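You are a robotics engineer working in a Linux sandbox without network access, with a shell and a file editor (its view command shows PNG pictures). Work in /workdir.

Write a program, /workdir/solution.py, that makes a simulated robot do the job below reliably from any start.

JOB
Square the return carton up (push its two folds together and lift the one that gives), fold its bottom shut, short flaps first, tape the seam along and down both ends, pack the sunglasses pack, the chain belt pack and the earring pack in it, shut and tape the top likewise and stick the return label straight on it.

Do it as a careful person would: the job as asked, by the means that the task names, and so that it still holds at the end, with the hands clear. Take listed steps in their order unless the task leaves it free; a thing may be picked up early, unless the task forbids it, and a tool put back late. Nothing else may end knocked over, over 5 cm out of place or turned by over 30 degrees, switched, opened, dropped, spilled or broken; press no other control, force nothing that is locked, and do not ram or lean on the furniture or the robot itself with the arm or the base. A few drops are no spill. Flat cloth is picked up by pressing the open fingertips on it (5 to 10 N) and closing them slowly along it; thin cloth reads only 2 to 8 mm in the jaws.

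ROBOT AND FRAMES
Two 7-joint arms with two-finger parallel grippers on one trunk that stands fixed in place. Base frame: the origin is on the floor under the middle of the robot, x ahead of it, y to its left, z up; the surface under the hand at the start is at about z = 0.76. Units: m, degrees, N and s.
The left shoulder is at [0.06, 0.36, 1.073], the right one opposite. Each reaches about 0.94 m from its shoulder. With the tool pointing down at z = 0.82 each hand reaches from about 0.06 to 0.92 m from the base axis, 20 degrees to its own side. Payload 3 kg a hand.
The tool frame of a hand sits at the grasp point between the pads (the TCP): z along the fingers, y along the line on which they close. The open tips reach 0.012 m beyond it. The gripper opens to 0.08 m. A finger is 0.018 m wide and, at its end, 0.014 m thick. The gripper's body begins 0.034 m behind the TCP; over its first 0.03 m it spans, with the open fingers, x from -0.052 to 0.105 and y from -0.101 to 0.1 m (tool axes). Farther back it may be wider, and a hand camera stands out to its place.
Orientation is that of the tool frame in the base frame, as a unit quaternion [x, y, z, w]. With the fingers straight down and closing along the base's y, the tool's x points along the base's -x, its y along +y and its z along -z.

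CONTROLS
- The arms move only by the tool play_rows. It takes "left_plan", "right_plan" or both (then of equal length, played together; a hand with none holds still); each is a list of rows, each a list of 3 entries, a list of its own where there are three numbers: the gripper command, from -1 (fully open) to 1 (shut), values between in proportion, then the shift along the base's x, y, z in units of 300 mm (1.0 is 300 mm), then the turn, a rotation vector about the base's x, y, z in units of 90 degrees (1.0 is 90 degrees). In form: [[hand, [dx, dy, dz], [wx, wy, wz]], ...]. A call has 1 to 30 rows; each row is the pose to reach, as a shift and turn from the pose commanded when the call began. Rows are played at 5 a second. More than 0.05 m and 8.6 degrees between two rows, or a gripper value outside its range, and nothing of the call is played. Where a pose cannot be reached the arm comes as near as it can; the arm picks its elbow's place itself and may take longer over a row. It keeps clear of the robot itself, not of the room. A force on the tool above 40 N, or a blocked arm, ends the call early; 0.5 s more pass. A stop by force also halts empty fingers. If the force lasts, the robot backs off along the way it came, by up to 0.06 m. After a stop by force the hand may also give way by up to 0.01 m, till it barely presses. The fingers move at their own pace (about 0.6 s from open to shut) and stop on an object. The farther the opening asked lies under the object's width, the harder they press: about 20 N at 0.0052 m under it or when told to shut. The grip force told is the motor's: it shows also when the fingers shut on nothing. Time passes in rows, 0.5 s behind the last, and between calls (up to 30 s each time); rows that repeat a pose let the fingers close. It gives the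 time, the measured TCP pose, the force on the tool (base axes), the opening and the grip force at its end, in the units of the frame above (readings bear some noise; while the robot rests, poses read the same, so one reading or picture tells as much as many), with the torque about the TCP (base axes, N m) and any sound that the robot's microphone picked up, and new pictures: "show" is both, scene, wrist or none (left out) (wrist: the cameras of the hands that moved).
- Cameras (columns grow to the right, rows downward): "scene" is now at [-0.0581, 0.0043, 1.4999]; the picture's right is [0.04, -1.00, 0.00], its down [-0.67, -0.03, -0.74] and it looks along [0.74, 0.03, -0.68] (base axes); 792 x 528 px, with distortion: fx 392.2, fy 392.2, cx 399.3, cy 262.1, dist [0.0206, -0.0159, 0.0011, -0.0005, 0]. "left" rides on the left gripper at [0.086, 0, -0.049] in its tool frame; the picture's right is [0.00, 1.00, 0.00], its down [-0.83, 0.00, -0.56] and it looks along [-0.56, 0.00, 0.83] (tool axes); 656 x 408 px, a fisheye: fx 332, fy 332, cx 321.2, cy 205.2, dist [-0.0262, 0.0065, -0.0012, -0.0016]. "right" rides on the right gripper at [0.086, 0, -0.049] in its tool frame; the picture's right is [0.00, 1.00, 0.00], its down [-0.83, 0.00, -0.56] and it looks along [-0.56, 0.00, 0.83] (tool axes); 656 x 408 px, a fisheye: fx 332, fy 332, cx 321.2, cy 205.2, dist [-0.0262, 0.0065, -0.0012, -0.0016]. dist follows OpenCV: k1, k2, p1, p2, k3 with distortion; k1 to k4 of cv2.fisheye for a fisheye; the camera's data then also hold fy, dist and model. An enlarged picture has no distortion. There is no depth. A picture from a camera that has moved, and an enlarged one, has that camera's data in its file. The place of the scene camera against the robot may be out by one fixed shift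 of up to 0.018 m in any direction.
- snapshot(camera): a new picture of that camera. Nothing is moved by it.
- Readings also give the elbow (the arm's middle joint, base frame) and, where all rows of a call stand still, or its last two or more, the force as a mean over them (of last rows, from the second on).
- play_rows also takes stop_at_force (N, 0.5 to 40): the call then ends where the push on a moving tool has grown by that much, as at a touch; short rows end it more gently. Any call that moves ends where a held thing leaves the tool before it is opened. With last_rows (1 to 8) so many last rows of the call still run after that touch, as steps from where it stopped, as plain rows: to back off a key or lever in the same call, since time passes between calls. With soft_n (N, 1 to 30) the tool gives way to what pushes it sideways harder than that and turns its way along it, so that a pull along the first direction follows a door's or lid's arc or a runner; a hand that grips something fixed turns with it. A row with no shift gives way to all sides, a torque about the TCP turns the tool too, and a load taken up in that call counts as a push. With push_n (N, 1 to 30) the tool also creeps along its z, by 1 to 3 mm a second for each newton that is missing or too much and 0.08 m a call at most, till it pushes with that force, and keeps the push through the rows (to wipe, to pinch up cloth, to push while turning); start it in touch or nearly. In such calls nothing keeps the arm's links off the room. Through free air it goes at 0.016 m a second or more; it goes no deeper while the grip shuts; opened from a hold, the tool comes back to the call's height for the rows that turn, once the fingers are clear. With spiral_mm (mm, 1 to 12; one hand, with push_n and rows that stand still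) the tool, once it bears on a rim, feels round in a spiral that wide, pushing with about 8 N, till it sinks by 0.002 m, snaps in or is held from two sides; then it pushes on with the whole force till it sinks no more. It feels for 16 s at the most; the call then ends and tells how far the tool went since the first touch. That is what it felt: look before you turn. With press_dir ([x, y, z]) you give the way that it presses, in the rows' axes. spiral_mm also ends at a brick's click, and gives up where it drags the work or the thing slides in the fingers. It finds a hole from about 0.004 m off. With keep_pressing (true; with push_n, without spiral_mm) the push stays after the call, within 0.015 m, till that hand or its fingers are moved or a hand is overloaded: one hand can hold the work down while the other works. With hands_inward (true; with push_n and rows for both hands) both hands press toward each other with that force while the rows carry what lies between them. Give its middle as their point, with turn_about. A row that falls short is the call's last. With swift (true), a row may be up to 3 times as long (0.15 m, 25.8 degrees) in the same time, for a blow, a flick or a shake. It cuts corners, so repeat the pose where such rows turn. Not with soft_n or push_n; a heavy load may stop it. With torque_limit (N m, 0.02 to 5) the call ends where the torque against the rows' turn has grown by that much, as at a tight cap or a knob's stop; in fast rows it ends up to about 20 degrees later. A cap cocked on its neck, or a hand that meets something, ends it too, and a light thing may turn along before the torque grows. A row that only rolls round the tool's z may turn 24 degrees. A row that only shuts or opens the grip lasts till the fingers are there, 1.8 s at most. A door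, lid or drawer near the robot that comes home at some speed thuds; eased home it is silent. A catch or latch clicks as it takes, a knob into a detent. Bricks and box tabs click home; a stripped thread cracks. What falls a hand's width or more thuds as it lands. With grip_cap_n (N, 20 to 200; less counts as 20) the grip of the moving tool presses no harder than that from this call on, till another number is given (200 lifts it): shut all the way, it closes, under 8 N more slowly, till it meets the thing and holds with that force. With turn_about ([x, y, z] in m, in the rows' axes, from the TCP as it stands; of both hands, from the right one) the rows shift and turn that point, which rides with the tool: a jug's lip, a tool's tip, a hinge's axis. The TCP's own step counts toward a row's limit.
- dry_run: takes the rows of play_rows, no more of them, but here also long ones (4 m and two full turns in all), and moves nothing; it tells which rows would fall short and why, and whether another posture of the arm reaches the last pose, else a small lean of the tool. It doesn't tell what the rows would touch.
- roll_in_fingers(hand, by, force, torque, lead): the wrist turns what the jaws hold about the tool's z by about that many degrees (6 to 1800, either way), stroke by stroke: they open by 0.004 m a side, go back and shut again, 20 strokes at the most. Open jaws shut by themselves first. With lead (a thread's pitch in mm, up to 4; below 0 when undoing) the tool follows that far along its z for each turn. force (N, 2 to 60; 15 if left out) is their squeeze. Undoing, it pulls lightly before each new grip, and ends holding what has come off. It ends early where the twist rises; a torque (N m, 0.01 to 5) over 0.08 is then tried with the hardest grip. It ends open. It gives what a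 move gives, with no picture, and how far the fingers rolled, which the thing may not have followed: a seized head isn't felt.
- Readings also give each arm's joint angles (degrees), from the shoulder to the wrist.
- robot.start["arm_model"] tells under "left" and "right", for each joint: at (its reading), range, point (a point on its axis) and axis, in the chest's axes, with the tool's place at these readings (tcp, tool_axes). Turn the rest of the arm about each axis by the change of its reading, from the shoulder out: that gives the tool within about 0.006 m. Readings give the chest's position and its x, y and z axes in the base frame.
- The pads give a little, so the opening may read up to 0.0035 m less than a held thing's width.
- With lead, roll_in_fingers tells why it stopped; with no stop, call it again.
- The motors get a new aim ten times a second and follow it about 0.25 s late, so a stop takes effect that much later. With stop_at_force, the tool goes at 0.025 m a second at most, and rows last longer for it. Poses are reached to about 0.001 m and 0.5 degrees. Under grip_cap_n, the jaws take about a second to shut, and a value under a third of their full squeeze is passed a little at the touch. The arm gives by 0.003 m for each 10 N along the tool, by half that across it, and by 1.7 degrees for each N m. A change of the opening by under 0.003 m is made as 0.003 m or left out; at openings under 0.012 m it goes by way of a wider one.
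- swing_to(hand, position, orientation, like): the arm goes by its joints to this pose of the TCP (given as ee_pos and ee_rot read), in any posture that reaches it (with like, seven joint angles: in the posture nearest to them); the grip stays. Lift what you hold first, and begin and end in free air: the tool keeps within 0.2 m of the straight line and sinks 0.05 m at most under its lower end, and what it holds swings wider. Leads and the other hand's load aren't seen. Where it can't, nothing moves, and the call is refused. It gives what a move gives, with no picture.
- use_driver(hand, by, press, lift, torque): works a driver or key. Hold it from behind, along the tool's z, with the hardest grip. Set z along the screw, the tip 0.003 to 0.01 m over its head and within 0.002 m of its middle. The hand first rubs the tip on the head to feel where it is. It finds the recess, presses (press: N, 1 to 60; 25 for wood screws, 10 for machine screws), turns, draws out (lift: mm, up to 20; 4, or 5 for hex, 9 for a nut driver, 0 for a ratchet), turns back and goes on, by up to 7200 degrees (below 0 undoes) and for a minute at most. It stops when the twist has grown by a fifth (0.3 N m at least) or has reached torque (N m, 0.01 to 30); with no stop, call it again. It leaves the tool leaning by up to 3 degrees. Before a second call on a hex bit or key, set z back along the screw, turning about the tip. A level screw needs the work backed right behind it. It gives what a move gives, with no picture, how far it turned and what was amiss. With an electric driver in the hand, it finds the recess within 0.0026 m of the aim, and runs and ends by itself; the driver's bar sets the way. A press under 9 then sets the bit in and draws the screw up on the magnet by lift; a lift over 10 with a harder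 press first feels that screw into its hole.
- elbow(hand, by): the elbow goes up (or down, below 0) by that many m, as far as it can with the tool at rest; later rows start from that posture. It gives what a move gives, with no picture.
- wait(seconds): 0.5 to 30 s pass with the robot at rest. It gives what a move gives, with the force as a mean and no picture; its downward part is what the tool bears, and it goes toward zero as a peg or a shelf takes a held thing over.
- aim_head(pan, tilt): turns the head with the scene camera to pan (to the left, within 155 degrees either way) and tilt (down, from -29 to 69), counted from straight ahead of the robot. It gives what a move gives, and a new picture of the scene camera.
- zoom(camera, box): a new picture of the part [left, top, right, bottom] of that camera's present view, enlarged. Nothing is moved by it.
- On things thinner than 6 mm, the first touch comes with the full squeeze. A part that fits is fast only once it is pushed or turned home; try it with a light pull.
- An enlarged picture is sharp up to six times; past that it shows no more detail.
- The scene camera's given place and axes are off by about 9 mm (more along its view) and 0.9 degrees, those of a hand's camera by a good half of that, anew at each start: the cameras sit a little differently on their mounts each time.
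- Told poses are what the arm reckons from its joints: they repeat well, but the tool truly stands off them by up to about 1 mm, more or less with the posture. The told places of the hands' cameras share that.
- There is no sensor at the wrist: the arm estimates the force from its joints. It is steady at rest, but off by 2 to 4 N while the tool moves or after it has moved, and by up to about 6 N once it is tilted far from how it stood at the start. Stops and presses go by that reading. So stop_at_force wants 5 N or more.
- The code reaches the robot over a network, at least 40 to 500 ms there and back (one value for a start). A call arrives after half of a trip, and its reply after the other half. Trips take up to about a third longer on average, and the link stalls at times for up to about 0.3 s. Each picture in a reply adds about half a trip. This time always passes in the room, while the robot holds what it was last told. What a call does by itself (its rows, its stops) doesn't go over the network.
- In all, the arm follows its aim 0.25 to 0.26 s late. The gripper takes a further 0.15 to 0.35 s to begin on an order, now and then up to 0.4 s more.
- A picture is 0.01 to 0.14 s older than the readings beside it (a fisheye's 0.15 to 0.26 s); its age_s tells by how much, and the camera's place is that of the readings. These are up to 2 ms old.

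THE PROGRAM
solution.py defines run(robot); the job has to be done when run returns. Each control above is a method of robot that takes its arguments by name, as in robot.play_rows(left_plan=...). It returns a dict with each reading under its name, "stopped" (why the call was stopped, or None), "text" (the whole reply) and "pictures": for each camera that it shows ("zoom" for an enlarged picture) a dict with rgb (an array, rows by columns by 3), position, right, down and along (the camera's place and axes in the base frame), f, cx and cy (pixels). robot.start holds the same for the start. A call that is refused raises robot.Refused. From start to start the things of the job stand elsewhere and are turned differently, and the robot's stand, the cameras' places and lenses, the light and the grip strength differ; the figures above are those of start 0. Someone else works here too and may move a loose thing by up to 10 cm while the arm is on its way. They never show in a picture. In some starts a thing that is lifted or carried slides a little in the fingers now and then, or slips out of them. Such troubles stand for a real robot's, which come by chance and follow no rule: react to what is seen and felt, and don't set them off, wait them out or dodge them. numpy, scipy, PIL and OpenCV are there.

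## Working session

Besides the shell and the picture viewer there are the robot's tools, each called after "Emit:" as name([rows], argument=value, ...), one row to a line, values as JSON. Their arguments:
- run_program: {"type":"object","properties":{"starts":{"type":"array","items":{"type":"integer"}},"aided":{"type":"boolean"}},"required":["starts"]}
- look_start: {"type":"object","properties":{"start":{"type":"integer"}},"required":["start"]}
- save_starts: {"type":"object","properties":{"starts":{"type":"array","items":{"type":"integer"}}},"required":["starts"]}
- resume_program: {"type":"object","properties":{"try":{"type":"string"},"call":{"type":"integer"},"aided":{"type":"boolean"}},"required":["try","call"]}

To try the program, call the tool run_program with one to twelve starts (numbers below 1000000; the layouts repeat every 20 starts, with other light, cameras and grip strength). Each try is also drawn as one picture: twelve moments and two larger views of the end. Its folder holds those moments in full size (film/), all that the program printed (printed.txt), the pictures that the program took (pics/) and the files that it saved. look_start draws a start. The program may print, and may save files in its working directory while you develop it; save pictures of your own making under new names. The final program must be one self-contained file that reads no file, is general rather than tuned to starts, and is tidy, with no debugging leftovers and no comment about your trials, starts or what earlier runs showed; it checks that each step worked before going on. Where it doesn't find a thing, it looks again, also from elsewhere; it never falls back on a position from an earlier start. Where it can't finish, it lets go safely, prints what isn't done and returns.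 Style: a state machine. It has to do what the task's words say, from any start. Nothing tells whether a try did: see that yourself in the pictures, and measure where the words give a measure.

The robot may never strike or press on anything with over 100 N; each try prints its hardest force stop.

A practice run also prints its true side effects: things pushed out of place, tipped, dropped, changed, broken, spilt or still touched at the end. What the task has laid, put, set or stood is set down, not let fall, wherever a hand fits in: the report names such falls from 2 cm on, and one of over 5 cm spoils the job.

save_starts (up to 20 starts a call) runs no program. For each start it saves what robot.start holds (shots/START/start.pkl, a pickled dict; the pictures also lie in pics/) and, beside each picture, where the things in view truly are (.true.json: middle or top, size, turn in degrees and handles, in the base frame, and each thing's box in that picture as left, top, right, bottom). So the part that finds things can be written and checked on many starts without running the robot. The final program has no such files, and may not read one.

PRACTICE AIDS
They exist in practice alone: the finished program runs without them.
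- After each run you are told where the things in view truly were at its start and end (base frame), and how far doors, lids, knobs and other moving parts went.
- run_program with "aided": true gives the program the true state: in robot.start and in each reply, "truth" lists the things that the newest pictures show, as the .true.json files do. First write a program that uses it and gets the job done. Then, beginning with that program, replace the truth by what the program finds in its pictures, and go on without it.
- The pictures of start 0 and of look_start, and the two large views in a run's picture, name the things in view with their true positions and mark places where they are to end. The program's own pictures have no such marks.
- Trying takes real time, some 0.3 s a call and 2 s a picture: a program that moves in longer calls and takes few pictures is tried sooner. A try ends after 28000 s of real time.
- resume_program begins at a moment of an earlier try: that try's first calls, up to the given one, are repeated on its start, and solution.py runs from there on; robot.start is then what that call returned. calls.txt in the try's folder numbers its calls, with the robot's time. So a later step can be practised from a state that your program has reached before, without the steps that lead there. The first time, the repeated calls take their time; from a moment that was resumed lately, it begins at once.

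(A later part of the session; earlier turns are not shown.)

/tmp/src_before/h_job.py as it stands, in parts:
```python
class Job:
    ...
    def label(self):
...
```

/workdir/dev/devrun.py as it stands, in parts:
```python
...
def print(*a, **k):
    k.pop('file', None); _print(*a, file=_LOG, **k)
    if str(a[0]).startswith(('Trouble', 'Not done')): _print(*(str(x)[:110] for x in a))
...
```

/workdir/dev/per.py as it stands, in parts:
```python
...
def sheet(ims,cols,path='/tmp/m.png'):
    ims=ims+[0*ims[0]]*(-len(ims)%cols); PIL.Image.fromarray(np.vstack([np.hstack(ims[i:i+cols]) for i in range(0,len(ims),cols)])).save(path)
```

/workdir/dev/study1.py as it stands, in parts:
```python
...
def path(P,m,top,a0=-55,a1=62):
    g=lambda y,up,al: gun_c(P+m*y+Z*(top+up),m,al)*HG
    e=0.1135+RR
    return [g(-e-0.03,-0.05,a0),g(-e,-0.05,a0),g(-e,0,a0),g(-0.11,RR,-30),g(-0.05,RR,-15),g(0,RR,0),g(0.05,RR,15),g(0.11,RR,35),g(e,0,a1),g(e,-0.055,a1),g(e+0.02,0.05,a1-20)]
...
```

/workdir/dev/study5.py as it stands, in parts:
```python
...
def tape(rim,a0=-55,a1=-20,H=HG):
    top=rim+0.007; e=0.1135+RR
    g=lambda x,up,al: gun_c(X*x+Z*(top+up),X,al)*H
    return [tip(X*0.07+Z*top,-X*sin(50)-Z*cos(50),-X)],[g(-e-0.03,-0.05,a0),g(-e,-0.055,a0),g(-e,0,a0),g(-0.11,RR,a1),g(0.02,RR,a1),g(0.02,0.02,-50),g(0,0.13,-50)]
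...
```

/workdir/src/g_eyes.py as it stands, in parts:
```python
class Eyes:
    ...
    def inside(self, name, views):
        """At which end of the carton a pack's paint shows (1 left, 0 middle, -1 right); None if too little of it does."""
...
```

Emit:
run_program(starts=[104,106,107,109,113,114,116,118,120,121,123,137])

```text
start 104: the program ran to its end; ended at 1116 s after 586 calls; force stops 0; side effects: none; picture: runs/068_start104/film.png
truly, at the start (base frame, m): return carton middle [0.576, -0.169, 0.762], turned -93.0 degrees; sunglasses pack middle [0.717, 0.073, 0.78], turned -89.0 degrees; return carton inside top [0.531, -0.167, 0.843], turned -93.0 degrees; chain belt pack middle [0.533, 0.075, 0.778], turned 137.0 degrees; earring pack middle [0.537, 0.192, 0.774], turned -92.0 degrees; return label middle [0.672, 0.253, 0.835], turned -119.0 degrees; return carton back wall middle [0.567, -0.329, 0.771], turned to 178.0 degrees (shut 90.0, open 0.0); return carton back bottom flap middle [0.476, -0.324, 0.771], turned to 0.0 degrees (shut 90.0, open 0.0); return carton right bottom flap middle [0.479, -0.354, 0.765], turned to -0.0 degrees (shut 90.0, open 0.0); label feeder middle [0.695, 0.241, 0.797], turned -119.0 degrees; return carton back top flap middle [0.659, -0.333, 0.771], turned to 0.0 degrees (shut 90.0, open 0.0); return carton front bottom flap middle [0.484, -0.164, 0.762], turned to 0.0 degrees (shut 90.0, open 0.0); return carton left wall middle [0.577, -0.139, 0.768], turned to 2.0 degrees (shut 90.0, open 0.0); return carton left bottom flap middle [0.49, -0.134, 0.768], turned to 0.0 degrees (shut 90.0, open 0.0); return carton front top flap middle [0.667, -0.174, 0.762], turned to 0.0 degrees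 (shut 90.0, open 0.0); return carton left top flap middle [0.665, -0.143, 0.768], turned to 0.0 degrees (shut 90.0, open 0.0)
truly, at the end (base frame, m): return carton middle [0.638, -0.165, 0.812], turned -70.0 degrees; return label middle [0.527, -0.212, 0.865], turned -160.0 degrees
truly, parts that move: return carton back wall turns from 90 (shut) to 0 (open) degrees: 178 at the start, 85.9 to 178 on the way, 90.2 at the end; return carton back bottom flap turns from 90 (shut) to 0 (open) degrees: 0 at the start, 0 to 90.3 on the way, 90 at the end; return carton right bottom flap turns from 90 (shut) to 0 (open) degrees: -0 at the start, -0 to 90.9 on the way, 89.7 at the end; return carton back top flap turns from 90 (shut) to 0 (open) degrees: 0 at the start, -74.9 to 90.3 on the way, 90.2 at the end; return carton front bottom flap turns from 90 (shut) to 0 (open) degrees: 0 at the start, -1 to 90.3 on the way, 90 at the end; return carton left wall turns from 90 (shut) to 0 (open) degrees: 2 at the start, 2 to 94.1 on the way, 89.8 at the end; return carton left bottom flap turns from 90 (shut) to 0 (open) degrees: 0 at the start, 0 to 90.8 on the way, 89.7 at the end; return carton front top flap turns from 90 (shut) to 0 (open) degrees: 0 at the start, -72.7 to 90.3 on the way, 90.2 at the end
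Trouble in pack: the chain belt is not in the fingers

start 106: the program ran to its end; ended at 1027 s after 559 calls; force stops 0; side effects: none; picture: runs/068_start106/film.png
truly, at the start (base frame, m): return carton middle [0.529, -0.203, 0.762], turned -75.0 degrees; sunglasses pack middle [0.646, 0.076, 0.78], turned -102.0 degrees; return carton inside top [0.486, -0.215, 0.843], turned -75.0 degrees; chain belt pack middle [0.488, 0.101, 0.778], turned -109.0 degrees; earring pack middle [0.486, 0.229, 0.774], turned -125.0 degrees; return label middle [0.609, 0.231, 0.835], turned -79.0 degrees; label feeder middle [0.635, 0.236, 0.797], turned -79.0 degrees; return carton back wall middle [0.571, -0.357, 0.771], turned to 178.0 degrees (shut 90.0, open 0.0); return carton back top flap middle [0.659, -0.333, 0.771], turned to 0.0 degrees (shut 90.0, open 0.0); return carton back bottom flap middle [0.483, -0.381, 0.771], turned to 0.0 degrees (shut 90.0, open 0.0); return carton left wall middle [0.521, -0.174, 0.768], turned to 2.0 degrees (shut 90.0, open 0.0); return carton front top flap middle [0.617, -0.179, 0.762], turned to 0.0 degrees (shut 90.0, open 0.0); return carton left top flap middle [0.605, -0.151, 0.768], turned to 0.0 degrees (shut 90.0, open 0.0); return carton front bottom flap middle [0.441, -0.227, 0.762], turned to 0.0 degrees (shut 90.0, open 0.0); return carton left bottom flap middle [0.437, -0.197, 0.768], turned to 0.0 degrees (shut 90.0, open 0.0); blue tape gun middle [0.597, -0.551, 0.789], turned 0.0 degrees
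truly, at the end (base frame, m): return carton middle [0.628, -0.198, 0.812], turned -70.0 degrees; return label middle [0.516, -0.241, 0.865], turned -160.0 degrees; return carton right top flap middle [0.575, -0.293, 0.859], turned to 89.9 degrees (shut 90.0, open 0.0)
truly, parts that move: return carton back wall turns from 90 (shut) to 0 (open) degrees: 178 at the start, 81.2 to 178 on the way, 90.2 at the end; return carton back top flap turns from 90 (shut) to 0 (open) degrees: 0 at the start, -74.5 to 90.3 on the way, 90.2 at the end; return carton back bottom flap turns from 90 (shut) to 0 (open) degrees: 0 at the start, -1.2 to 90.3 on the way, 90 at the end; return carton left wall turns from 90 (shut) to 0 (open) degrees: 2 at the start, 2 to 98.8 on the way, 89.8 at the end; return carton front top flap turns from 90 (shut) to 0 (open) degrees: 0 at the start, -72 to 90.3 on the way, 90.2 at the end; return carton left top flap turns from 90 (shut) to 0 (open) degrees: 0 at the start, -94 to 91.7 on the way, 89.9 at the end; return carton front bottom flap turns from 90 (shut) to 0 (open) degrees: 0 at the start, -0.7 to 90.3 on the way, 90 at the end; return carton left bottom flap turns from 90 (shut) to 0 (open) degrees: 0 at the start, 0 to 91.4 on the way, 89.7 at the end

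start 107: the program ran to its end; ended at 1436 s after 670 calls; force stops 0; side effects: none; picture: runs/068_start107/film.png
truly, at the start (base frame, m): return carton middle [0.594, -0.145, 0.762], turned -69.0 degrees; sunglasses pack middle [0.723, 0.139, 0.78], turned -76.0 degrees; return carton inside top [0.552, -0.16, 0.843], turned -69.0 degrees; chain belt pack middle [0.49, 0.11, 0.778], turned 39.0 degrees; earring pack middle [0.508, 0.247, 0.774], turned -11.0 degrees; return label middle [0.693, 0.291, 0.835], turned -93.0 degrees; return carton front bottom flap middle [0.509, -0.177, 0.762], turned to 0.0 degrees (shut 90.0, open 0.0); return carton left bottom flap middle [0.502, -0.147, 0.768], turned to 0.0 degrees (shut 90.0, open 0.0); return carton back bottom flap middle [0.565, -0.327, 0.771], turned to 0.0 degrees (shut 90.0, open 0.0); label feeder middle [0.719, 0.29, 0.797], turned -93.0 degrees; return carton left wall middle [0.583, -0.117, 0.768], turned to 2.0 degrees (shut 90.0, open 0.0); return carton back wall middle [0.65, -0.294, 0.771], turned to 178.0 degrees (shut 90.0, open 0.0); return carton left top flap middle [0.665, -0.086, 0.768], turned to 0.0 degrees (shut 90.0, open 0.0); return carton front top flap middle [0.68, -0.113, 0.762], turned to 0.0 degrees (shut 90.0, open 0.0); return carton back top flap middle [0.736, -0.262, 0.771], turned to 0.0 degrees (shut 90.0, open 0.0); blue tape gun middle [0.655, -0.495, 0.789], turned 7.0 degrees
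truly, at the end (base frame, m): return carton middle [0.672, -0.14, 0.812], turned -71.0 degrees; return label middle [0.558, -0.182, 0.865], turned -161.0 degrees
truly, parts that move: return carton front bottom flap turns from 90 (shut) to 0 (open) degrees: 0 at the start, -1 to 90.3 on the way, 90 at the end; return carton left bottom flap turns from 90 (shut) to 0 (open) degrees: 0 at the start, 0 to 90.4 on the way, 89.7 at the end; return carton back bottom flap turns from 90 (shut) to 0 (open) degrees: 0 at the start, -0.4 to 90.3 on the way, 90 at the end; return carton left wall turns from 90 (shut) to 0 (open) degrees: 2 at the start, 2 to 93.5 on the way, 89.8 at the end; return carton back wall turns from 90 (shut) to 0 (open) degrees: 178 at the start, 86.5 to 178 on the way, 90.2 at the end; return carton left top flap turns from 90 (shut) to 0 (open) degrees: 0 at the start, -94.3 to 92.1 on the way, 89.9 at the end; return carton front top flap turns from 90 (shut) to 0 (open) degrees: 0 at the start, -71.4 to 90.3 on the way, 90.2 at the end; return carton back top flap turns from 90 (shut) to 0 (open) degrees: 0 at the start, -74.5 to 90.3 on the way, 90.2 at the end
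Trouble in pack: the sunglasses is not in the fingers
Trouble in run_gun: stopped in row 8 (right hand): the held thing left the tool; the commanded pose is now the measured one

start 109: the program ran to its end; ended at 1184 s after 604 calls; force stops 0; side effects: none; picture: runs/068_start109/film.png
truly, at the start (base frame, m): return carton middle [0.541, -0.143, 0.762], turned -69.0 degrees; sunglasses pack middle [0.667, 0.047, 0.78], turned -92.0 degrees; return carton inside top [0.499, -0.159, 0.843], turned -69.0 degrees; chain belt pack middle [0.481, 0.062, 0.778], turned 174.0 degrees; earring pack middle [0.546, 0.17, 0.774], turned -179.0 degrees; return label middle [0.653, 0.196, 0.835], turned -88.0 degrees; return carton back wall middle [0.598, -0.293, 0.771], turned to 178.0 degrees (shut 90.0, open 0.0); return carton back bottom flap middle [0.512, -0.325, 0.771], turned to 0.0 degrees (shut 90.0, open 0.0); return carton front bottom flap middle [0.455, -0.176, 0.762], turned to 0.0 degrees (shut 90.0, open 0.0); return carton back top flap middle [0.683, -0.26, 0.771], turned to 0.0 degrees (shut 90.0, open 0.0); return carton left wall middle [0.53, -0.115, 0.768], turned to 2.0 degrees (shut 90.0, open 0.0); return carton left bottom flap middle [0.448, -0.146, 0.768], turned to 0.0 degrees (shut 90.0, open 0.0); return carton front top flap middle [0.626, -0.111, 0.762], turned to 0.0 degrees (shut 90.0, open 0.0); return carton left top flap middle [0.612, -0.084, 0.768], turned to 0.0 degrees (shut 90.0, open 0.0); label feeder middle [0.679, 0.197, 0.797], turned -88.0 degrees; leaflet middle [0.87, -0.2, 0.893], turned -90.0 degrees
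truly, at the end (base frame, m): return carton middle [0.639, -0.135, 0.812], turned -71.0 degrees; return label middle [0.525, -0.177, 0.865], turned -160.0 degrees
truly, parts that move: return carton back wall turns from 90 (shut) to 0 (open) degrees: 178 at the start, 85.6 to 178 on the way, 90.2 at the end; return carton back bottom flap turns from 90 (shut) to 0 (open) degrees: 0 at the start, 0 to 90.3 on the way, 90 at the end; return carton front bottom flap turns from 90 (shut) to 0 (open) degrees: 0 at the start, -0.4 to 90.3 on the way, 90 at the end; return carton back top flap turns from 90 (shut) to 0 (open) degrees: 0 at the start, -74.5 to 90.3 on the way, 90.2 at the end; return carton left wall turns from 90 (shut) to 0 (open) degrees: 2 at the start, 2 to 94.4 on the way, 89.8 at the end; return carton left bottom flap turns from 90 (shut) to 0 (open) degrees: 0 at the start, 0 to 91 on the way, 89.7 at the end; return carton front top flap turns from 90 (shut) to 0 (open) degrees: 0 at the start, -71.6 to 90.3 on the way, 90.2 at the end; return carton left top flap turns from 90 (shut) to 0 (open) degrees: 0 at the start, -94.2 to 90.7 on the way, 90 at the end

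start 113: the program ran to its end; ended at 1257 s after 611 calls; force stops 0; side effects: none; picture: runs/068_start113/film.png
truly, at the start (base frame, m): return carton middle [0.584, -0.11, 0.762], turned -84.0 degrees; sunglasses pack middle [0.659, 0.131, 0.78], turned -66.0 degrees; return carton inside top [0.54, -0.115, 0.843], turned -84.0 degrees; chain belt pack middle [0.461, 0.1, 0.778], turned -126.0 degrees; earring pack middle [0.448, 0.212, 0.774], turned -75.0 degrees; return label middle [0.639, 0.268, 0.835], turned -80.0 degrees; label feeder middle [0.665, 0.272, 0.797], turned -80.0 degrees; return carton back wall middle [0.602, -0.269, 0.771], turned to 178.0 degrees (shut 90.0, open 0.0); return carton back bottom flap middle [0.511, -0.279, 0.771], turned to 0.0 degrees (shut 90.0, open 0.0); return carton front bottom flap middle [0.493, -0.12, 0.762], turned to 0.0 degrees (shut 90.0, open 0.0); return carton left bottom flap middle [0.494, -0.09, 0.768], turned to 0.0 degrees (shut 90.0, open 0.0); return carton left wall middle [0.581, -0.08, 0.768], turned to 2.0 degrees (shut 90.0, open 0.0); return carton back top flap middle [0.693, -0.259, 0.771], turned to 0.0 degrees (shut 90.0, open 0.0); return carton front top flap middle [0.675, -0.1, 0.762], turned to 0.0 degrees (shut 90.0, open 0.0); return carton left top flap middle [0.668, -0.07, 0.768], turned to 0.0 degrees (shut 90.0, open 0.0); leaflet middle [0.87, -0.15, 0.893], turned -90.0 degrees
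truly, at the end (base frame, m): return carton middle [0.652, -0.107, 0.812], turned -70.0 degrees; return label middle [0.542, -0.154, 0.865], turned -160.0 degrees
truly, parts that move: return carton back wall turns from 90 (shut) to 0 (open) degrees: 178 at the start, 85.8 to 178 on the way, 90.2 at the end; return carton back bottom flap turns from 90 (shut) to 0 (open) degrees: 0 at the start, -0.8 to 90.3 on the way, 90 at the end; return carton front bottom flap turns from 90 (shut) to 0 (open) degrees: 0 at the start, -1.5 to 90.3 on the way, 90 at the end; return carton left bottom flap turns from 90 (shut) to 0 (open) degrees: 0 at the start, 0 to 90.1 on the way, 89.7 at the end; return carton left wall turns from 90 (shut) to 0 (open) degrees: 2 at the start, 2 to 94.2 on the way, 89.8 at the end; return carton back top flap turns from 90 (shut) to 0 (open) degrees: 0 at the start, -74 to 90.3 on the way, 90.2 at the end; return carton front top flap turns from 90 (shut) to 0 (open) degrees: 0 at the start, -71.5 to 90.2 on the way, 90.2 at the end; return carton left top flap turns from 90 (shut) to 0 (open) degrees: 0 at the start, -94.9 to 91.1 on the way, 89.9 at the end
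Trouble in run_gun: stopped in row 4 (right hand): the held thing left the tool; the commanded pose is now the measured one

start 114: the program ran to its end; ended at 1264 s after 590 calls; force stops 0; side effects: none; picture: runs/068_start114/film.png
truly, at the start (base frame, m): return carton middle [0.67, -0.071, 0.762], turned -82.0 degrees; sunglasses pack middle [0.763, 0.128, 0.78], turned -102.0 degrees; return carton inside top [0.626, -0.077, 0.843], turned -82.0 degrees; chain belt pack middle [0.528, 0.141, 0.778], turned 172.0 degrees; earring pack middle [0.637, 0.263, 0.774], turned 147.0 degrees; return label middle [0.75, 0.259, 0.835], turned -96.0 degrees; return carton back bottom flap middle [0.602, -0.242, 0.771], turned to 0.0 degrees (shut 90.0, open 0.0); return carton front bottom flap middle [0.579, -0.084, 0.762], turned to 0.0 degrees (shut 90.0, open 0.0); return carton left bottom flap middle [0.579, -0.053, 0.768], turned to 0.0 degrees (shut 90.0, open 0.0); return carton right bottom flap middle [0.61, -0.271, 0.765], turned to -0.0 degrees (shut 90.0, open 0.0); return carton back wall middle [0.693, -0.229, 0.771], turned to 178.0 degrees (shut 90.0, open 0.0); return carton left wall middle [0.666, -0.041, 0.768], turned to 2.0 degrees (shut 90.0, open 0.0); return carton back top flap middle [0.783, -0.216, 0.771], turned to 0.0 degrees (shut 90.0, open 0.0); return carton left top flap middle [0.752, -0.029, 0.768], turned to 0.0 degrees (shut 90.0, open 0.0); return carton front top flap middle [0.76, -0.058, 0.762], turned to 0.0 degrees (shut 90.0, open 0.0); label feeder middle [0.776, 0.256, 0.797], turned -96.0 degrees
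truly, at the end (base frame, m): return carton middle [0.716, -0.07, 0.812], turned -72.0 degrees; return label middle [0.605, -0.109, 0.865], turned -161.0 degrees
truly, parts that move: return carton back bottom flap turns from 90 (shut) to 0 (open) degrees: 0 at the start, -0.5 to 90.3 on the way, 90 at the end; return carton front bottom flap turns from 90 (shut) to 0 (open) degrees: 0 at the start, -0.7 to 90.3 on the way, 90 at the end; return carton left bottom flap turns from 90 (shut) to 0 (open) degrees: 0 at the start, 0 to 91.8 on the way, 89.7 at the end; return carton right bottom flap turns from 90 (shut) to 0 (open) degrees: -0 at the start, -0 to 92 on the way, 89.7 at the end; return carton back wall turns from 90 (shut) to 0 (open) degrees: 178 at the start, 85.7 to 178 on the way, 90.2 at the end; return carton left wall turns from 90 (shut) to 0 (open) degrees: 2 at the start, 2 to 94.3 on the way, 89.8 at the end; return carton back top flap turns from 90 (shut) to 0 (open) degrees: 0 at the start, -75.1 to 90.3 on the way, 90.2 at the end; return carton left top flap turns from 90 (shut) to 0 (open) degrees: 0 at the start, -93.9 to 91.4 on the way, 89.9 at the end

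start 116: the program ran to its end; ended at 1099 s after 554 calls; force stops 0; side effects: none; picture: runs/068_start116/film.png
truly, at the start (base frame, m): return carton middle [0.557, -0.178, 0.762], turned -85.0 degrees; sunglasses pack middle [0.694, 0.037, 0.78], turned -74.0 degrees; return carton inside top [0.513, -0.182, 0.843], turned -85.0 degrees; chain belt pack middle [0.525, 0.081, 0.778], turned -123.0 degrees; earring pack middle [0.545, 0.204, 0.774], turned -160.0 degrees; return label middle [0.701, 0.201, 0.835], turned -96.0 degrees; label feeder middle [0.727, 0.199, 0.797], turned -96.0 degrees; return carton back wall middle [0.572, -0.337, 0.771], turned to 178.0 degrees (shut 90.0, open 0.0); return carton back bottom flap middle [0.481, -0.346, 0.771], turned to 0.0 degrees (shut 90.0, open 0.0); return carton back top flap middle [0.663, -0.329, 0.771], turned to 0.0 degrees (shut 90.0, open 0.0); return carton front bottom flap middle [0.466, -0.187, 0.762], turned to 0.0 degrees (shut 90.0, open 0.0); return carton left wall middle [0.554, -0.148, 0.768], turned to 2.0 degrees (shut 90.0, open 0.0); return carton left bottom flap middle [0.467, -0.156, 0.768], turned to 0.0 degrees (shut 90.0, open 0.0); return carton front top flap middle [0.648, -0.17, 0.762], turned to 0.0 degrees (shut 90.0, open 0.0); return carton left top flap middle [0.641, -0.14, 0.768], turned to 0.0 degrees (shut 90.0, open 0.0); blue tape gun middle [0.656, -0.559, 0.789], turned 20.0 degrees
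truly, at the end (base frame, m): return carton middle [0.636, -0.178, 0.812], turned -70.0 degrees; return label middle [0.521, -0.22, 0.865], turned -160.0 degrees
truly, parts that move: return carton back wall turns from 90 (shut) to 0 (open) degrees: 178 at the start, 89.6 to 178 on the way, 90.3 at the end; return carton back bottom flap turns from 90 (shut) to 0 (open) degrees: 0 at the start, -0.1 to 90.3 on the way, 90 at the end; return carton back top flap turns from 90 (shut) to 0 (open) degrees: 0 at the start, -74.8 to 90.3 on the way, 90.2 at the end; return carton front bottom flap turns from 90 (shut) to 0 (open) degrees: 0 at the start, -0.7 to 90.3 on the way, 90 at the end; return carton left wall turns from 90 (shut) to 0 (open) degrees: 2 at the start, 2 to 90.4 on the way, 89.7 at the end; return carton left bottom flap turns from 90 (shut) to 0 (open) degrees: 0 at the start, 0 to 91.4 on the way, 89.7 at the end; return carton front top flap turns from 90 (shut) to 0 (open) degrees: 0 at the start, -71.6 to 90.3 on the way, 90.2 at the end; return carton left top flap turns from 90 (shut) to 0 (open) degrees: 0 at the start, -94.3 to 92 on the way, 89.9 at the end

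start 118: the program ran to its end; ended at 1062 s after 550 calls; force stops 0; side effects: none; picture: runs/068_start118/film.png
truly, at the start (base frame, m): return carton middle [0.597, -0.169, 0.762], turned -89.0 degrees; sunglasses pack middle [0.684, 0.053, 0.78], turned -72.0 degrees; return carton inside top [0.553, -0.17, 0.843], turned -89.0 degrees; chain belt pack middle [0.489, 0.098, 0.778], turned -54.0 degrees; earring pack middle [0.569, 0.205, 0.774], turned 109.0 degrees; return label middle [0.682, 0.225, 0.835], turned -77.0 degrees; return carton back wall middle [0.602, -0.329, 0.771], turned to 178.0 degrees (shut 90.0, open 0.0); return carton left wall middle [0.597, -0.139, 0.768], turned to 2.0 degrees (shut 90.0, open 0.0); return carton left bottom flap middle [0.509, -0.141, 0.768], turned to 0.0 degrees (shut 90.0, open 0.0); return carton front bottom flap middle [0.506, -0.171, 0.762], turned to 0.0 degrees (shut 90.0, open 0.0); return carton back bottom flap middle [0.51, -0.331, 0.771], turned to 0.0 degrees (shut 90.0, open 0.0); return carton left top flap middle [0.684, -0.137, 0.768], turned to 0.0 degrees (shut 90.0, open 0.0); return carton front top flap middle [0.689, -0.167, 0.762], turned to 0.0 degrees (shut 90.0, open 0.0); return carton back top flap middle [0.693, -0.327, 0.771], turned to 0.0 degrees (shut 90.0, open 0.0); return carton right bottom flap middle [0.515, -0.361, 0.765], turned to -0.0 degrees (shut 90.0, open 0.0); label feeder middle [0.707, 0.231, 0.797], turned -77.0 degrees
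truly, at the end (base frame, m): return carton middle [0.658, -0.168, 0.812], turned -71.0 degrees; return label middle [0.544, -0.211, 0.865], turned -160.0 degrees
truly, parts that move: return carton back wall turns from 90 (shut) to 0 (open) degrees: 178 at the start, 86 to 178 on the way, 90.2 at the end; return carton left wall turns from 90 (shut) to 0 (open) degrees: 2 at the start, 2 to 94 on the way, 89.8 at the end; return carton left bottom flap turns from 90 (shut) to 0 (open) degrees: 0 at the start, 0 to 90.1 on the way, 89.7 at the end; return carton front bottom flap turns from 90 (shut) to 0 (open) degrees: 0 at the start, -1.5 to 90.3 on the way, 90 at the end; return carton back bottom flap turns from 90 (shut) to 0 (open) degrees: 0 at the start, -1 to 90.3 on the way, 90 at the end; return carton left top flap turns from 90 (shut) to 0 (open) degrees: 0 at the start, -94.5 to 91.3 on the way, 90 at the end; return carton front top flap turns from 90 (shut) to 0 (open) degrees: 0 at the start, -71.9 to 90.3 on the way, 90.2 at the end; return carton back top flap turns from 90 (shut) to 0 (open) degrees: 0 at the start, -74.5 to 90.3 on the way, 90.2 at the end

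start 120: the program ran to its end; ended at 1163 s after 586 calls; force stops 0; side effects: none; picture: runs/068_start120/film.png
truly, at the start (base frame, m): sunglasses pack middle [0.819, 0.085, 0.78], turned -98.0 degrees; return carton inside top [0.66, -0.081, 0.843], turned -103.0 degrees; chain belt pack middle [0.629, 0.132, 0.778], turned 46.0 degrees; earring pack middle [0.68, 0.278, 0.774], turned 38.0 degrees; return label middle [0.787, 0.259, 0.835], turned -93.0 degrees; return carton back bottom flap middle [0.577, -0.226, 0.771], turned to 0.0 degrees (shut 90.0, open 0.0); return carton right bottom flap middle [0.574, -0.256, 0.765], turned to -0.0 degrees (shut 90.0, open 0.0); return carton front bottom flap middle [0.614, -0.07, 0.762], turned to 0.0 degrees (shut 90.0, open 0.0); return carton back wall middle [0.666, -0.247, 0.771], turned to 178.0 degrees (shut 90.0, open 0.0); return carton left bottom flap middle [0.625, -0.042, 0.768], turned to 0.0 degrees (shut 90.0, open 0.0); return carton left wall middle [0.71, -0.062, 0.768], turned to 2.0 degrees (shut 90.0, open 0.0); return carton back top flap middle [0.755, -0.268, 0.771], turned to 0.0 degrees (shut 90.0, open 0.0); return carton front top flap middle [0.792, -0.112, 0.762], turned to 0.0 degrees (shut 90.0, open 0.0); return carton left top flap middle [0.795, -0.082, 0.768], turned to 0.0 degrees (shut 90.0, open 0.0); label feeder middle [0.813, 0.258, 0.797], turned -93.0 degrees
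truly, at the end (base frame, m): return carton middle [0.715, -0.087, 0.812], turned -71.0 degrees; return label middle [0.605, -0.134, 0.865], turned -160.0 degrees
truly, parts that move: return carton back bottom flap turns from 90 (shut) to 0 (open) degrees: 0 at the start, -0.8 to 90.3 on the way, 90 at the end; return carton right bottom flap turns from 90 (shut) to 0 (open) degrees: -0 at the start, -0 to 90.4 on the way, 89.7 at the end; return carton front bottom flap turns from 90 (shut) to 0 (open) degrees: 0 at the start, -1.2 to 90.3 on the way, 90 at the end; return carton back wall turns from 90 (shut) to 0 (open) degrees: 178 at the start, 85.4 to 178 on the way, 90.2 at the end; return carton left bottom flap turns from 90 (shut) to 0 (open) degrees: 0 at the start, 0 to 90.7 on the way, 89.7 at the end; return carton left wall turns from 90 (shut) to 0 (open) degrees: 2 at the start, 2 to 94.6 on the way, 89.8 at the end; return carton back top flap turns from 90 (shut) to 0 (open) degrees: 0 at the start, -74.1 to 90.3 on the way, 90.2 at the end; return carton front top flap turns from 90 (shut) to 0 (open) degrees: 0 at the start, -71.7 to 90.2 on the way, 90.1 at the end

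start 121: the program ran to its end; ended at 1183 s after 599 calls; force stops 0; side effects: none; picture: runs/068_start121/film.png
truly, at the start (base frame, m): return carton middle [0.624, -0.085, 0.762], turned -96.0 degrees; sunglasses pack middle [0.677, 0.113, 0.78], turned -74.0 degrees; return carton inside top [0.58, -0.081, 0.843], turned -96.0 degrees; chain belt pack middle [0.511, 0.087, 0.778], turned -94.0 degrees; earring pack middle [0.581, 0.265, 0.774], turned -17.0 degrees; return label middle [0.696, 0.246, 0.835], turned -89.0 degrees; return carton back bottom flap middle [0.518, -0.235, 0.771], turned to 0.0 degrees (shut 90.0, open 0.0); return carton right bottom flap middle [0.519, -0.266, 0.765], turned to -0.0 degrees (shut 90.0, open 0.0); return carton back wall middle [0.609, -0.244, 0.771], turned to 178.0 degrees (shut 90.0, open 0.0); return carton front bottom flap middle [0.534, -0.076, 0.762], turned to 0.0 degrees (shut 90.0, open 0.0); return carton left bottom flap middle [0.54, -0.046, 0.768], turned to 0.0 degrees (shut 90.0, open 0.0); label feeder middle [0.722, 0.247, 0.797], turned -89.0 degrees; return carton left wall middle [0.627, -0.055, 0.768], turned to 2.0 degrees (shut 90.0, open 0.0); return carton back top flap middle [0.7, -0.253, 0.771], turned to 0.0 degrees (shut 90.0, open 0.0); return carton front top flap middle [0.715, -0.094, 0.762], turned to 0.0 degrees (shut 90.0, open 0.0); return carton left top flap middle [0.714, -0.063, 0.768], turned to 0.0 degrees (shut 90.0, open 0.0)
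truly, at the end (base frame, m): return carton middle [0.668, -0.081, 0.812], turned -70.0 degrees; return label middle [0.554, -0.124, 0.865], turned -160.0 degrees
truly, parts that move: return carton back bottom flap turns from 90 (shut) to 0 (open) degrees: 0 at the start, -0.4 to 90.3 on the way, 90 at the end; return carton right bottom flap turns from 90 (shut) to 0 (open) degrees: -0 at the start, -0 to 90.1 on the way, 89.7 at the end; return carton back wall turns from 90 (shut) to 0 (open) degrees: 178 at the start, 85.3 to 178 on the way, 90.2 at the end; return carton front bottom flap turns from 90 (shut) to 0 (open) degrees: 0 at the start, -1.1 to 90.3 on the way, 90 at the end; return carton left bottom flap turns from 90 (shut) to 0 (open) degrees: 0 at the start, 0 to 90.1 on the way, 89.7 at the end; return carton left wall turns from 90 (shut) to 0 (open) degrees: 2 at the start, 2 to 94.7 on the way, 89.8 at the end; return carton back top flap turns from 90 (shut) to 0 (open) degrees: 0 at the start, -74.6 to 90.3 on the way, 90.2 at the end; return carton front top flap turns from 90 (shut) to 0 (open) degrees: 0 at the start, -70.2 to 90.3 on the way, 90.2 at the end

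start 123: the program ran to its end; ended at 1211 s after 695 calls; force stops 0; side effects: none; picture: runs/068_start123/film.png
truly, at the start (base frame, m): return carton middle [0.442, -0.144, 0.762], turned -64.0 degrees; sunglasses pack middle [0.594, 0.143, 0.78], turned -82.0 degrees; return carton inside top [0.401, -0.164, 0.843], turned -64.0 degrees; chain belt pack middle [0.424, 0.124, 0.778], turned -62.0 degrees; earring pack middle [0.442, 0.247, 0.774], turned 60.0 degrees; return label middle [0.579, 0.279, 0.835], turned -97.0 degrees; return carton back top flap middle [0.593, -0.249, 0.771], turned to 0.0 degrees (shut 90.0, open 0.0); return carton back wall middle [0.511, -0.289, 0.771], turned to 178.0 degrees (shut 90.0, open 0.0); return carton back bottom flap middle [0.428, -0.328, 0.771], turned to 0.0 degrees (shut 90.0, open 0.0); leaflet middle [0.82, -0.15, 0.893], turned -90.0 degrees; label feeder middle [0.605, 0.276, 0.797], turned -97.0 degrees; return carton front top flap middle [0.524, -0.105, 0.762], turned to 0.0 degrees (shut 90.0, open 0.0); blue tape gun middle [0.554, -0.502, 0.789], turned 4.0 degrees; return carton left top flap middle [0.507, -0.079, 0.768], turned to 0.0 degrees (shut 90.0, open 0.0); return carton left wall middle [0.428, -0.117, 0.768], turned to 2.0 degrees (shut 90.0, open 0.0); return carton front bottom flap middle [0.359, -0.184, 0.762], turned to 0.0 degrees (shut 90.0, open 0.0)
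truly, at the end (base frame, m): return carton middle [0.572, -0.135, 0.812], turned -70.0 degrees; return label middle [0.459, -0.176, 0.865], turned -160.0 degrees
truly, parts that move: return carton back top flap turns from 90 (shut) to 0 (open) degrees: 0 at the start, -74.3 to 90.3 on the way, 90.3 at the end; return carton back wall turns from 90 (shut) to 0 (open) degrees: 178 at the start, 90.1 to 178 on the way, 90.3 at the end; return carton back bottom flap turns from 90 (shut) to 0 (open) degrees: 0 at the start, -0.7 to 90.3 on the way, 90 at the end; return carton front top flap turns from 90 (shut) to 0 (open) degrees: 0 at the start, -73.3 to 90.3 on the way, 90.2 at the end; return carton left top flap turns from 90 (shut) to 0 (open) degrees: 0 at the start, -93.6 to 91.2 on the way, 90 at the end; return carton left wall turns from 90 (shut) to 0 (open) degrees: 2 at the start, 2 to 89.9 on the way, 89.7 at the end; return carton front bottom flap turns from 90 (shut) to 0 (open) degrees: 0 at the start, -0.2 to 90.3 on the way, 90 at the end; return carton left bottom flap turns from 90 (shut) to 0 (open) degrees: 0 at the start, 0 to 91.3 on the way, 89.7 at the end
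Trouble in pack: stopped in row 4 (right hand): the held thing left the tool; the commanded pose is now the measured one
Trouble in run_gun: stopped in row 8 (right hand): the held thing left the tool; the commanded pose is now the measured one

start 137: the program ran to its end; ended at 1102 s after 630 calls; force stops 0; side effects: none; picture: runs/068_start137/film.png
truly, at the start (base frame, m): return carton middle [0.674, -0.205, 0.762], turned -114.0 degrees; sunglasses pack middle [0.772, -0.005, 0.78], turned -78.0 degrees; return carton inside top [0.633, -0.187, 0.843], turned -114.0 degrees; chain belt pack middle [0.55, 0.022, 0.778], turned -93.0 degrees; earring pack middle [0.615, 0.15, 0.774], turned 40.0 degrees; return label middle [0.741, 0.142, 0.835], turned -80.0 degrees; label feeder middle [0.767, 0.146, 0.797], turned -80.0 degrees; return carton back bottom flap middle [0.524, -0.313, 0.771], turned to 0.0 degrees (shut 90.0, open 0.0); return carton right bottom flap middle [0.516, -0.342, 0.765], turned to -0.0 degrees (shut 90.0, open 0.0); return carton back wall middle [0.608, -0.351, 0.771], turned to 178.0 degrees (shut 90.0, open 0.0); return carton front bottom flap middle [0.59, -0.167, 0.762], turned to 0.0 degrees (shut 90.0, open 0.0); return carton left bottom flap middle [0.606, -0.142, 0.768], turned to 0.0 degrees (shut 90.0, open 0.0); return carton back top flap middle [0.691, -0.388, 0.771], turned to 0.0 degrees (shut 90.0, open 0.0); return carton left wall middle [0.686, -0.178, 0.768], turned to 2.0 degrees (shut 90.0, open 0.0); return carton front top flap middle [0.757, -0.243, 0.762], turned to 0.0 degrees (shut 90.0, open 0.0); return carton left top flap middle [0.766, -0.214, 0.768], turned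 to 0.0 degrees (shut 90.0, open 0.0)
truly, at the end (base frame, m): return carton middle [0.684, -0.194, 0.812], turned -71.0 degrees; return label middle [0.572, -0.237, 0.865], turned -160.0 degrees
truly, parts that move: return carton back bottom flap turns from 90 (shut) to 0 (open) degrees: 0 at the start, -0.1 to 90.3 on the way, 90 at the end; return carton right bottom flap turns from 90 (shut) to 0 (open) degrees: -0 at the start, -0 to 91.7 on the way, 89.7 at the end; return carton back wall turns from 90 (shut) to 0 (open) degrees: 178 at the start, 85.9 to 178 on the way, 90.2 at the end; return carton front bottom flap turns from 90 (shut) to 0 (open) degrees: 0 at the start, -0.4 to 90.3 on the way, 90 at the end; return carton left bottom flap turns from 90 (shut) to 0 (open) degrees: 0 at the start, 0 to 91.3 on the way, 89.7 at the end; return carton back top flap turns from 90 (shut) to 0 (open) degrees: 0 at the start, -75.2 to 90.3 on the way, 90.2 at the end; return carton left wall turns from 90 (shut) to 0 (open) degrees: 2 at the start, 2 to 94.1 on the way, 89.8 at the end; return carton front top flap turns from 90 (shut) to 0 (open) degrees: 0 at the start, -71.9 to 90.3 on the way, 90.2 at the end
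Trouble in run_gun: stopped (right hand): the held thing left the tool; the commanded pose is now the measured one
```

```bash
cd /workdir && cp solution.py /tmp/solution_068.py
cat > dev/sheet.py <<'E'
"""contact sheets of an unaided run: tape checks, packed carton, label"""
import sys,glob,os,json
import numpy as np, PIL.Image, PIL.ImageDraw
def pics(d):
    ps=sorted((f for f in glob.glob(d+'/pics/*.png') if not os.path.basename(f).startswith('000')),key=lambda f:int(os.path.basename(f).split('_')[0]))
    calls=[l.split() for l in open(d+'/calls.txt') if l[0].isdigit()]
    shots=[int(c[0]) for c in calls if c[3] in('zoom','snapshot')]
    assert len(shots)==len(ps),(len(shots),len(ps))
    return [(n,os.path.basename(f).split('_')[1][0],f) for n,f in zip(shots,ps)]
def groups(d):
    G=[]
    for n,k,f in pics(d):
        if G and n==G[-1][-1][0]+1: G[-1].append((n,k,f))
        else: G.append([(n,k,f)])
    return [(''.join(k for _,k,_ in g),g) for g in G]
def tile(f,box,size,text):
    im=PIL.Image.open(f).convert('RGB').crop(box).resize(size,PIL.Image.LANCZOS); PIL.ImageDraw.Draw(im).text((2,1),text,fill=(255,255,0)); return np.array(im)
if __name__=='__main__':
    for d in sorted(glob.glob('/workdir/runs/'+sys.argv[1]+'*')): print(d[-12:],[(k,g[0][0]) for k,g in groups(d) if k!='zlr' and len(k)<8][3:])
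E
python3 dev/sheet.py 068 | sed "s/[(')]//g; s/, / /g" | cut -c1-260
```

```text
068_start104 [rzl 127 rzl 198 zlrzlr 213 zlrl 270 r 297 l 301 l 304 zlrzlr 306 zlrr 345 zlrr 368 rzl 465 rzl 537 r 581 zlrz 583]
068_start106 [rzl 148 rzl 219 zlrzlr 234 zlrr 289 zlrr 314 zlrr 338 rzl 435 rzl 510 r 554 zlrz 556]
068_start107 [rzl 146 rzl 220 zlrzlr 235 r 305 r 309 r 312 zlrl 342 zlrr 367 zlrr 389 zlrzlr 478 r 486 r 489 zlrzlr 491 rzl 517 rzl 554 rzl 626 r 665 zlrz 667]
068_start109 [rzl 148 rzl 221 zlrzlr 236 zlrl 319 zlrr 344 zlrr 383 rzl 484 rzl 559 r 598 zlrz 600]
068_start113 [rzl 144 rzl 217 zlrzlr 232 zlrl 299 zlrr 325 zlrr 348 rzl 447 zlrzlr 506 r 514 r 517 zlrzlr 519 rzl 527 rzl 565 r 604 zlrz 606]
068_start114 [rzl 145 rzl 216 zlrzlr 231 zlrl 318 zlrr 343 zlrr 381 rzl 476 rzl 547 r 585 zlrz 587]
068_start116 [rzl 145 rzl 216 zlrzlr 231 zlrl 288 zlrr 312 zlrr 334 rzl 433 rzl 505 r 549 zlrz 551]
068_start118 [rzl 144 rzl 214 zlrzlr 229 zlrl 286 zlrr 310 zlrr 334 rzl 431 rzl 502 r 545 zlrz 547]
068_start120 [rzl 140 rzl 211 zlrzlr 226 zlrl 313 zlrr 337 zlrl 376 rzl 472 rzl 543 r 581 zlrz 583]
068_start121 [rzl 145 rzl 220 zlrzlr 235 zlrl 304 zlrr 345 zlrl 383 rzl 478 rzl 552 r 591 zlrz 593]
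068_start123 [rzl 153 rzl 229 zlrzlr 244 r 318 l 322 l 325 zlrr 357 zlrr 382 zlrr 405 rzl 507 zlrzlr 568 r 576 r 579 zlrzlr 581 rzl 609 rzl 651 r 690 zlrz 692]
068_start137 [rzl 146 zlrzlr 206 r 214 r 217 rzl 256 zlrzlr 271 zlrl 347 zlrr 373 zlrr 411 rzl 507 rzl 582 r 625 zlrz 627]
```

```bash
cd /workdir && cmp solution.py /tmp/solution_068.py && echo same && wc -l solution.py && cat dev/sheet.py && ls runs | tail -20
```

```text
same
1963 solution.py
"""contact sheets of an unaided run: tape checks, packed carton, label"""
import sys,glob,os,json
import numpy as np, PIL.Image, PIL.ImageDraw
def pics(d):
    ps=sorted((f for f in glob.glob(d+'/pics/*.png') if not os.path.basename(f).startswith('000')),key=lambda f:int(os.path.basename(f).split('_')[0]))
    calls=[l.split() for l in open(d+'/calls.txt') if l[0].isdigit()]
    shots=[int(c[0]) for c in calls if c[3] in('zoom','snapshot')]
    assert len(shots)==len(ps),(len(shots),len(ps))
    return [(n,os.path.basename(f).split('_')[1][0],f) for n,f in zip(shots,ps)]
def groups(d):
    G=[]
    for n,k,f in pics(d):
        if G and n==G[-1][-1][0]+1: G[-1].append((n,k,f))
        else: G.append([(n,k,f)])
    return [(''.join(k for _,k,_ in g),g) for g in G]
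def tile(f,box,size,text):
    im=PIL.Image.open(f).convert('RGB').crop(box).resize(size,PIL.Image.LANCZOS); PIL.ImageDraw.Draw(im).text((2,1),text,fill=(255,255,0)); return np.array(im)
if __name__=='__main__':
    for d in sorted(glob.glob('/workdir/runs/'+sys.argv[1]+'*')): print(d[-12:],[(k,g[0][0]) for k,g in groups(d) if k!='zlr' and len(k)<8][3:])
067_start85
067_start88
067_start90
067_start91
067_start92
067_start95
067_start97
067_start99
068_start104
068_start106
068_start107
068_start109
068_start113
068_start114
068_start116
068_start118
068_start120
068_start121
068_start123
068_start137
```

```bash
cd /workdir && python3 dev/sheet.py 068; cat runs/068_start104/printed.txt | head -60; ls runs/068_start104 runs/068_start104/film
```

```text
068_start104 [('rzl', 127), ('rzl', 198), ('zlrzlr', 213), ('zlrl', 270), ('r', 297), ('l', 301), ('l', 304), ('zlrzlr', 306), ('zlrr', 345), ('zlrr', 368), ('rzl', 465), ('rzl', 537), ('r', 581), ('zlrz', 583)]
068_start106 [('rzl', 148), ('rzl', 219), ('zlrzlr', 234), ('zlrr', 289), ('zlrr', 314), ('zlrr', 338), ('rzl', 435), ('rzl', 510), ('r', 554), ('zlrz', 556)]
068_start107 [('rzl', 146), ('rzl', 220), ('zlrzlr', 235), ('r', 305), ('r', 309), ('r', 312), ('zlrl', 342), ('zlrr', 367), ('zlrr', 389), ('zlrzlr', 478), ('r', 486), ('r', 489), ('zlrzlr', 491), ('rzl', 517), ('rzl', 554), ('rzl', 626), ('r', 665), ('zlrz', 667)]
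068_start109 [('rzl', 148), ('rzl', 221), ('zlrzlr', 236), ('zlrl', 319), ('zlrr', 344), ('zlrr', 383), ('rzl', 484), ('rzl', 559), ('r', 598), ('zlrz', 600)]
068_start113 [('rzl', 144), ('rzl', 217), ('zlrzlr', 232), ('zlrl', 299), ('zlrr', 325), ('zlrr', 348), ('rzl', 447), ('zlrzlr', 506), ('r', 514), ('r', 517), ('zlrzlr', 519), ('rzl', 527), ('rzl', 565), ('r', 604), ('zlrz', 606)]
068_start114 [('rzl', 145), ('rzl', 216), ('zlrzlr', 231), ('zlrl', 318), ('zlrr', 343), ('zlrr', 381), ('rzl', 476), ('rzl', 547), ('r', 585), ('zlrz', 587)]
068_start116 [('rzl', 145), ('rzl', 216), ('zlrzlr', 231), ('zlrl', 288), ('zlrr', 312), ('zlrr', 334), ('rzl', 433), ('rzl', 505), ('r', 549), ('zlrz', 551)]
068_start118 [('rzl', 144), ('rzl', 214), ('zlrzlr', 229), ('zlrl', 286), ('zlrr', 310), ('zlrr', 334), ('rzl', 431), ('rzl', 502), ('r', 545), ('zlrz', 547)]
068_start120 [('rzl', 140), ('rzl', 211), ('zlrzlr', 226), ('zlrl', 313), ('zlrr', 337), ('zlrl', 376), ('rzl', 472), ('rzl', 543), ('r', 581), ('zlrz', 583)]
068_start121 [('rzl', 145), ('rzl', 220), ('zlrzlr', 235), ('zlrl', 304), ('zlrr', 345), ('zlrl', 383), ('rzl', 478), ('rzl', 552), ('r', 591), ('zlrz', 593)]
068_start123 [('rzl', 153), ('rzl', 229), ('zlrzlr', 244), ('r', 318), ('l', 322), ('l', 325), ('zlrr', 357), ('zlrr', 382), ('zlrr', 405), ('rzl', 507), ('zlrzlr', 568), ('r', 576), ('r', 579), ('zlrzlr', 581), ('rzl', 609), ('rzl', 651), ('r', 690), ('zlrz', 692)]
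068_start137 [('rzl', 146), ('zlrzlr', 206), ('r', 214), ('r', 217), ('rzl', 256), ('zlrzlr', 271), ('zlrl', 347), ('zlrr', 373), ('zlrr', 411), ('rzl', 507), ('rzl', 582), ('r', 625), ('zlrz', 627)]
Trouble in pack: the chain belt is not in the fingers
runs/068_start104:
calls.txt
film
film.png
pics
printed.txt
solution.py

runs/068_start104/film:
00_0s.png
01_66s.png
02_99s.png
03_144s.png
04_187s.png
05_266s.png
06_337s.png
07_473s.png
08_597s.png
09_822s.png
10_962s.png
11_1116s.png
```

```bash
cd /workdir && mkdir -p /tmp/sheets && cat > /tmp/sheets/mk.py <<'E'
import sys,glob; sys.path.insert(0,'/workdir/dev')
from sheet import *
import numpy as np, PIL.Image
runs=sorted(glob.glob('/workdir/runs/068_*'))
def grid(ts,n):
    while len(ts)%n: ts.append(np.zeros_like(ts[0]))
    return PIL.Image.fromarray(np.vstack([np.hstack(ts[i:i+n]) for i in range(0,len(ts),n)]))
lab=[];inside=[];tape=[]
for d in runs:
    G=groups(d); s=d[-3:]
    r=[g for k,g in G if k=='r'][-1]
    lab.append(tile(r[0][2],(0,0,656,408),(492,306),s+' label'))
    p=[g for k,g in G if k in('zlrl','zlrr')][-1]
    inside.append(tile(p[-1][2],(0,0,656,408),(492,306),s+' inside'))
    t=[g for k,g in G if k=='rzl']
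    for i,g in enumerate(t): tape.append(tile(g[0][2],(128,0,528,408),(240,245),'%s tape call %d'%(s,g[0][0])))
grid(lab,4).save('/tmp/sheets/label.png'); grid(inside,4).save('/tmp/sheets/inside.png')
grid(tape[:26],7).save('/tmp/sheets/tape1.png'); grid(tape[26:],7).save('/tmp/sheets/tape2.png'); print(len(tape))
E
python3 /tmp/sheets/mk.py
```

```text
51
```

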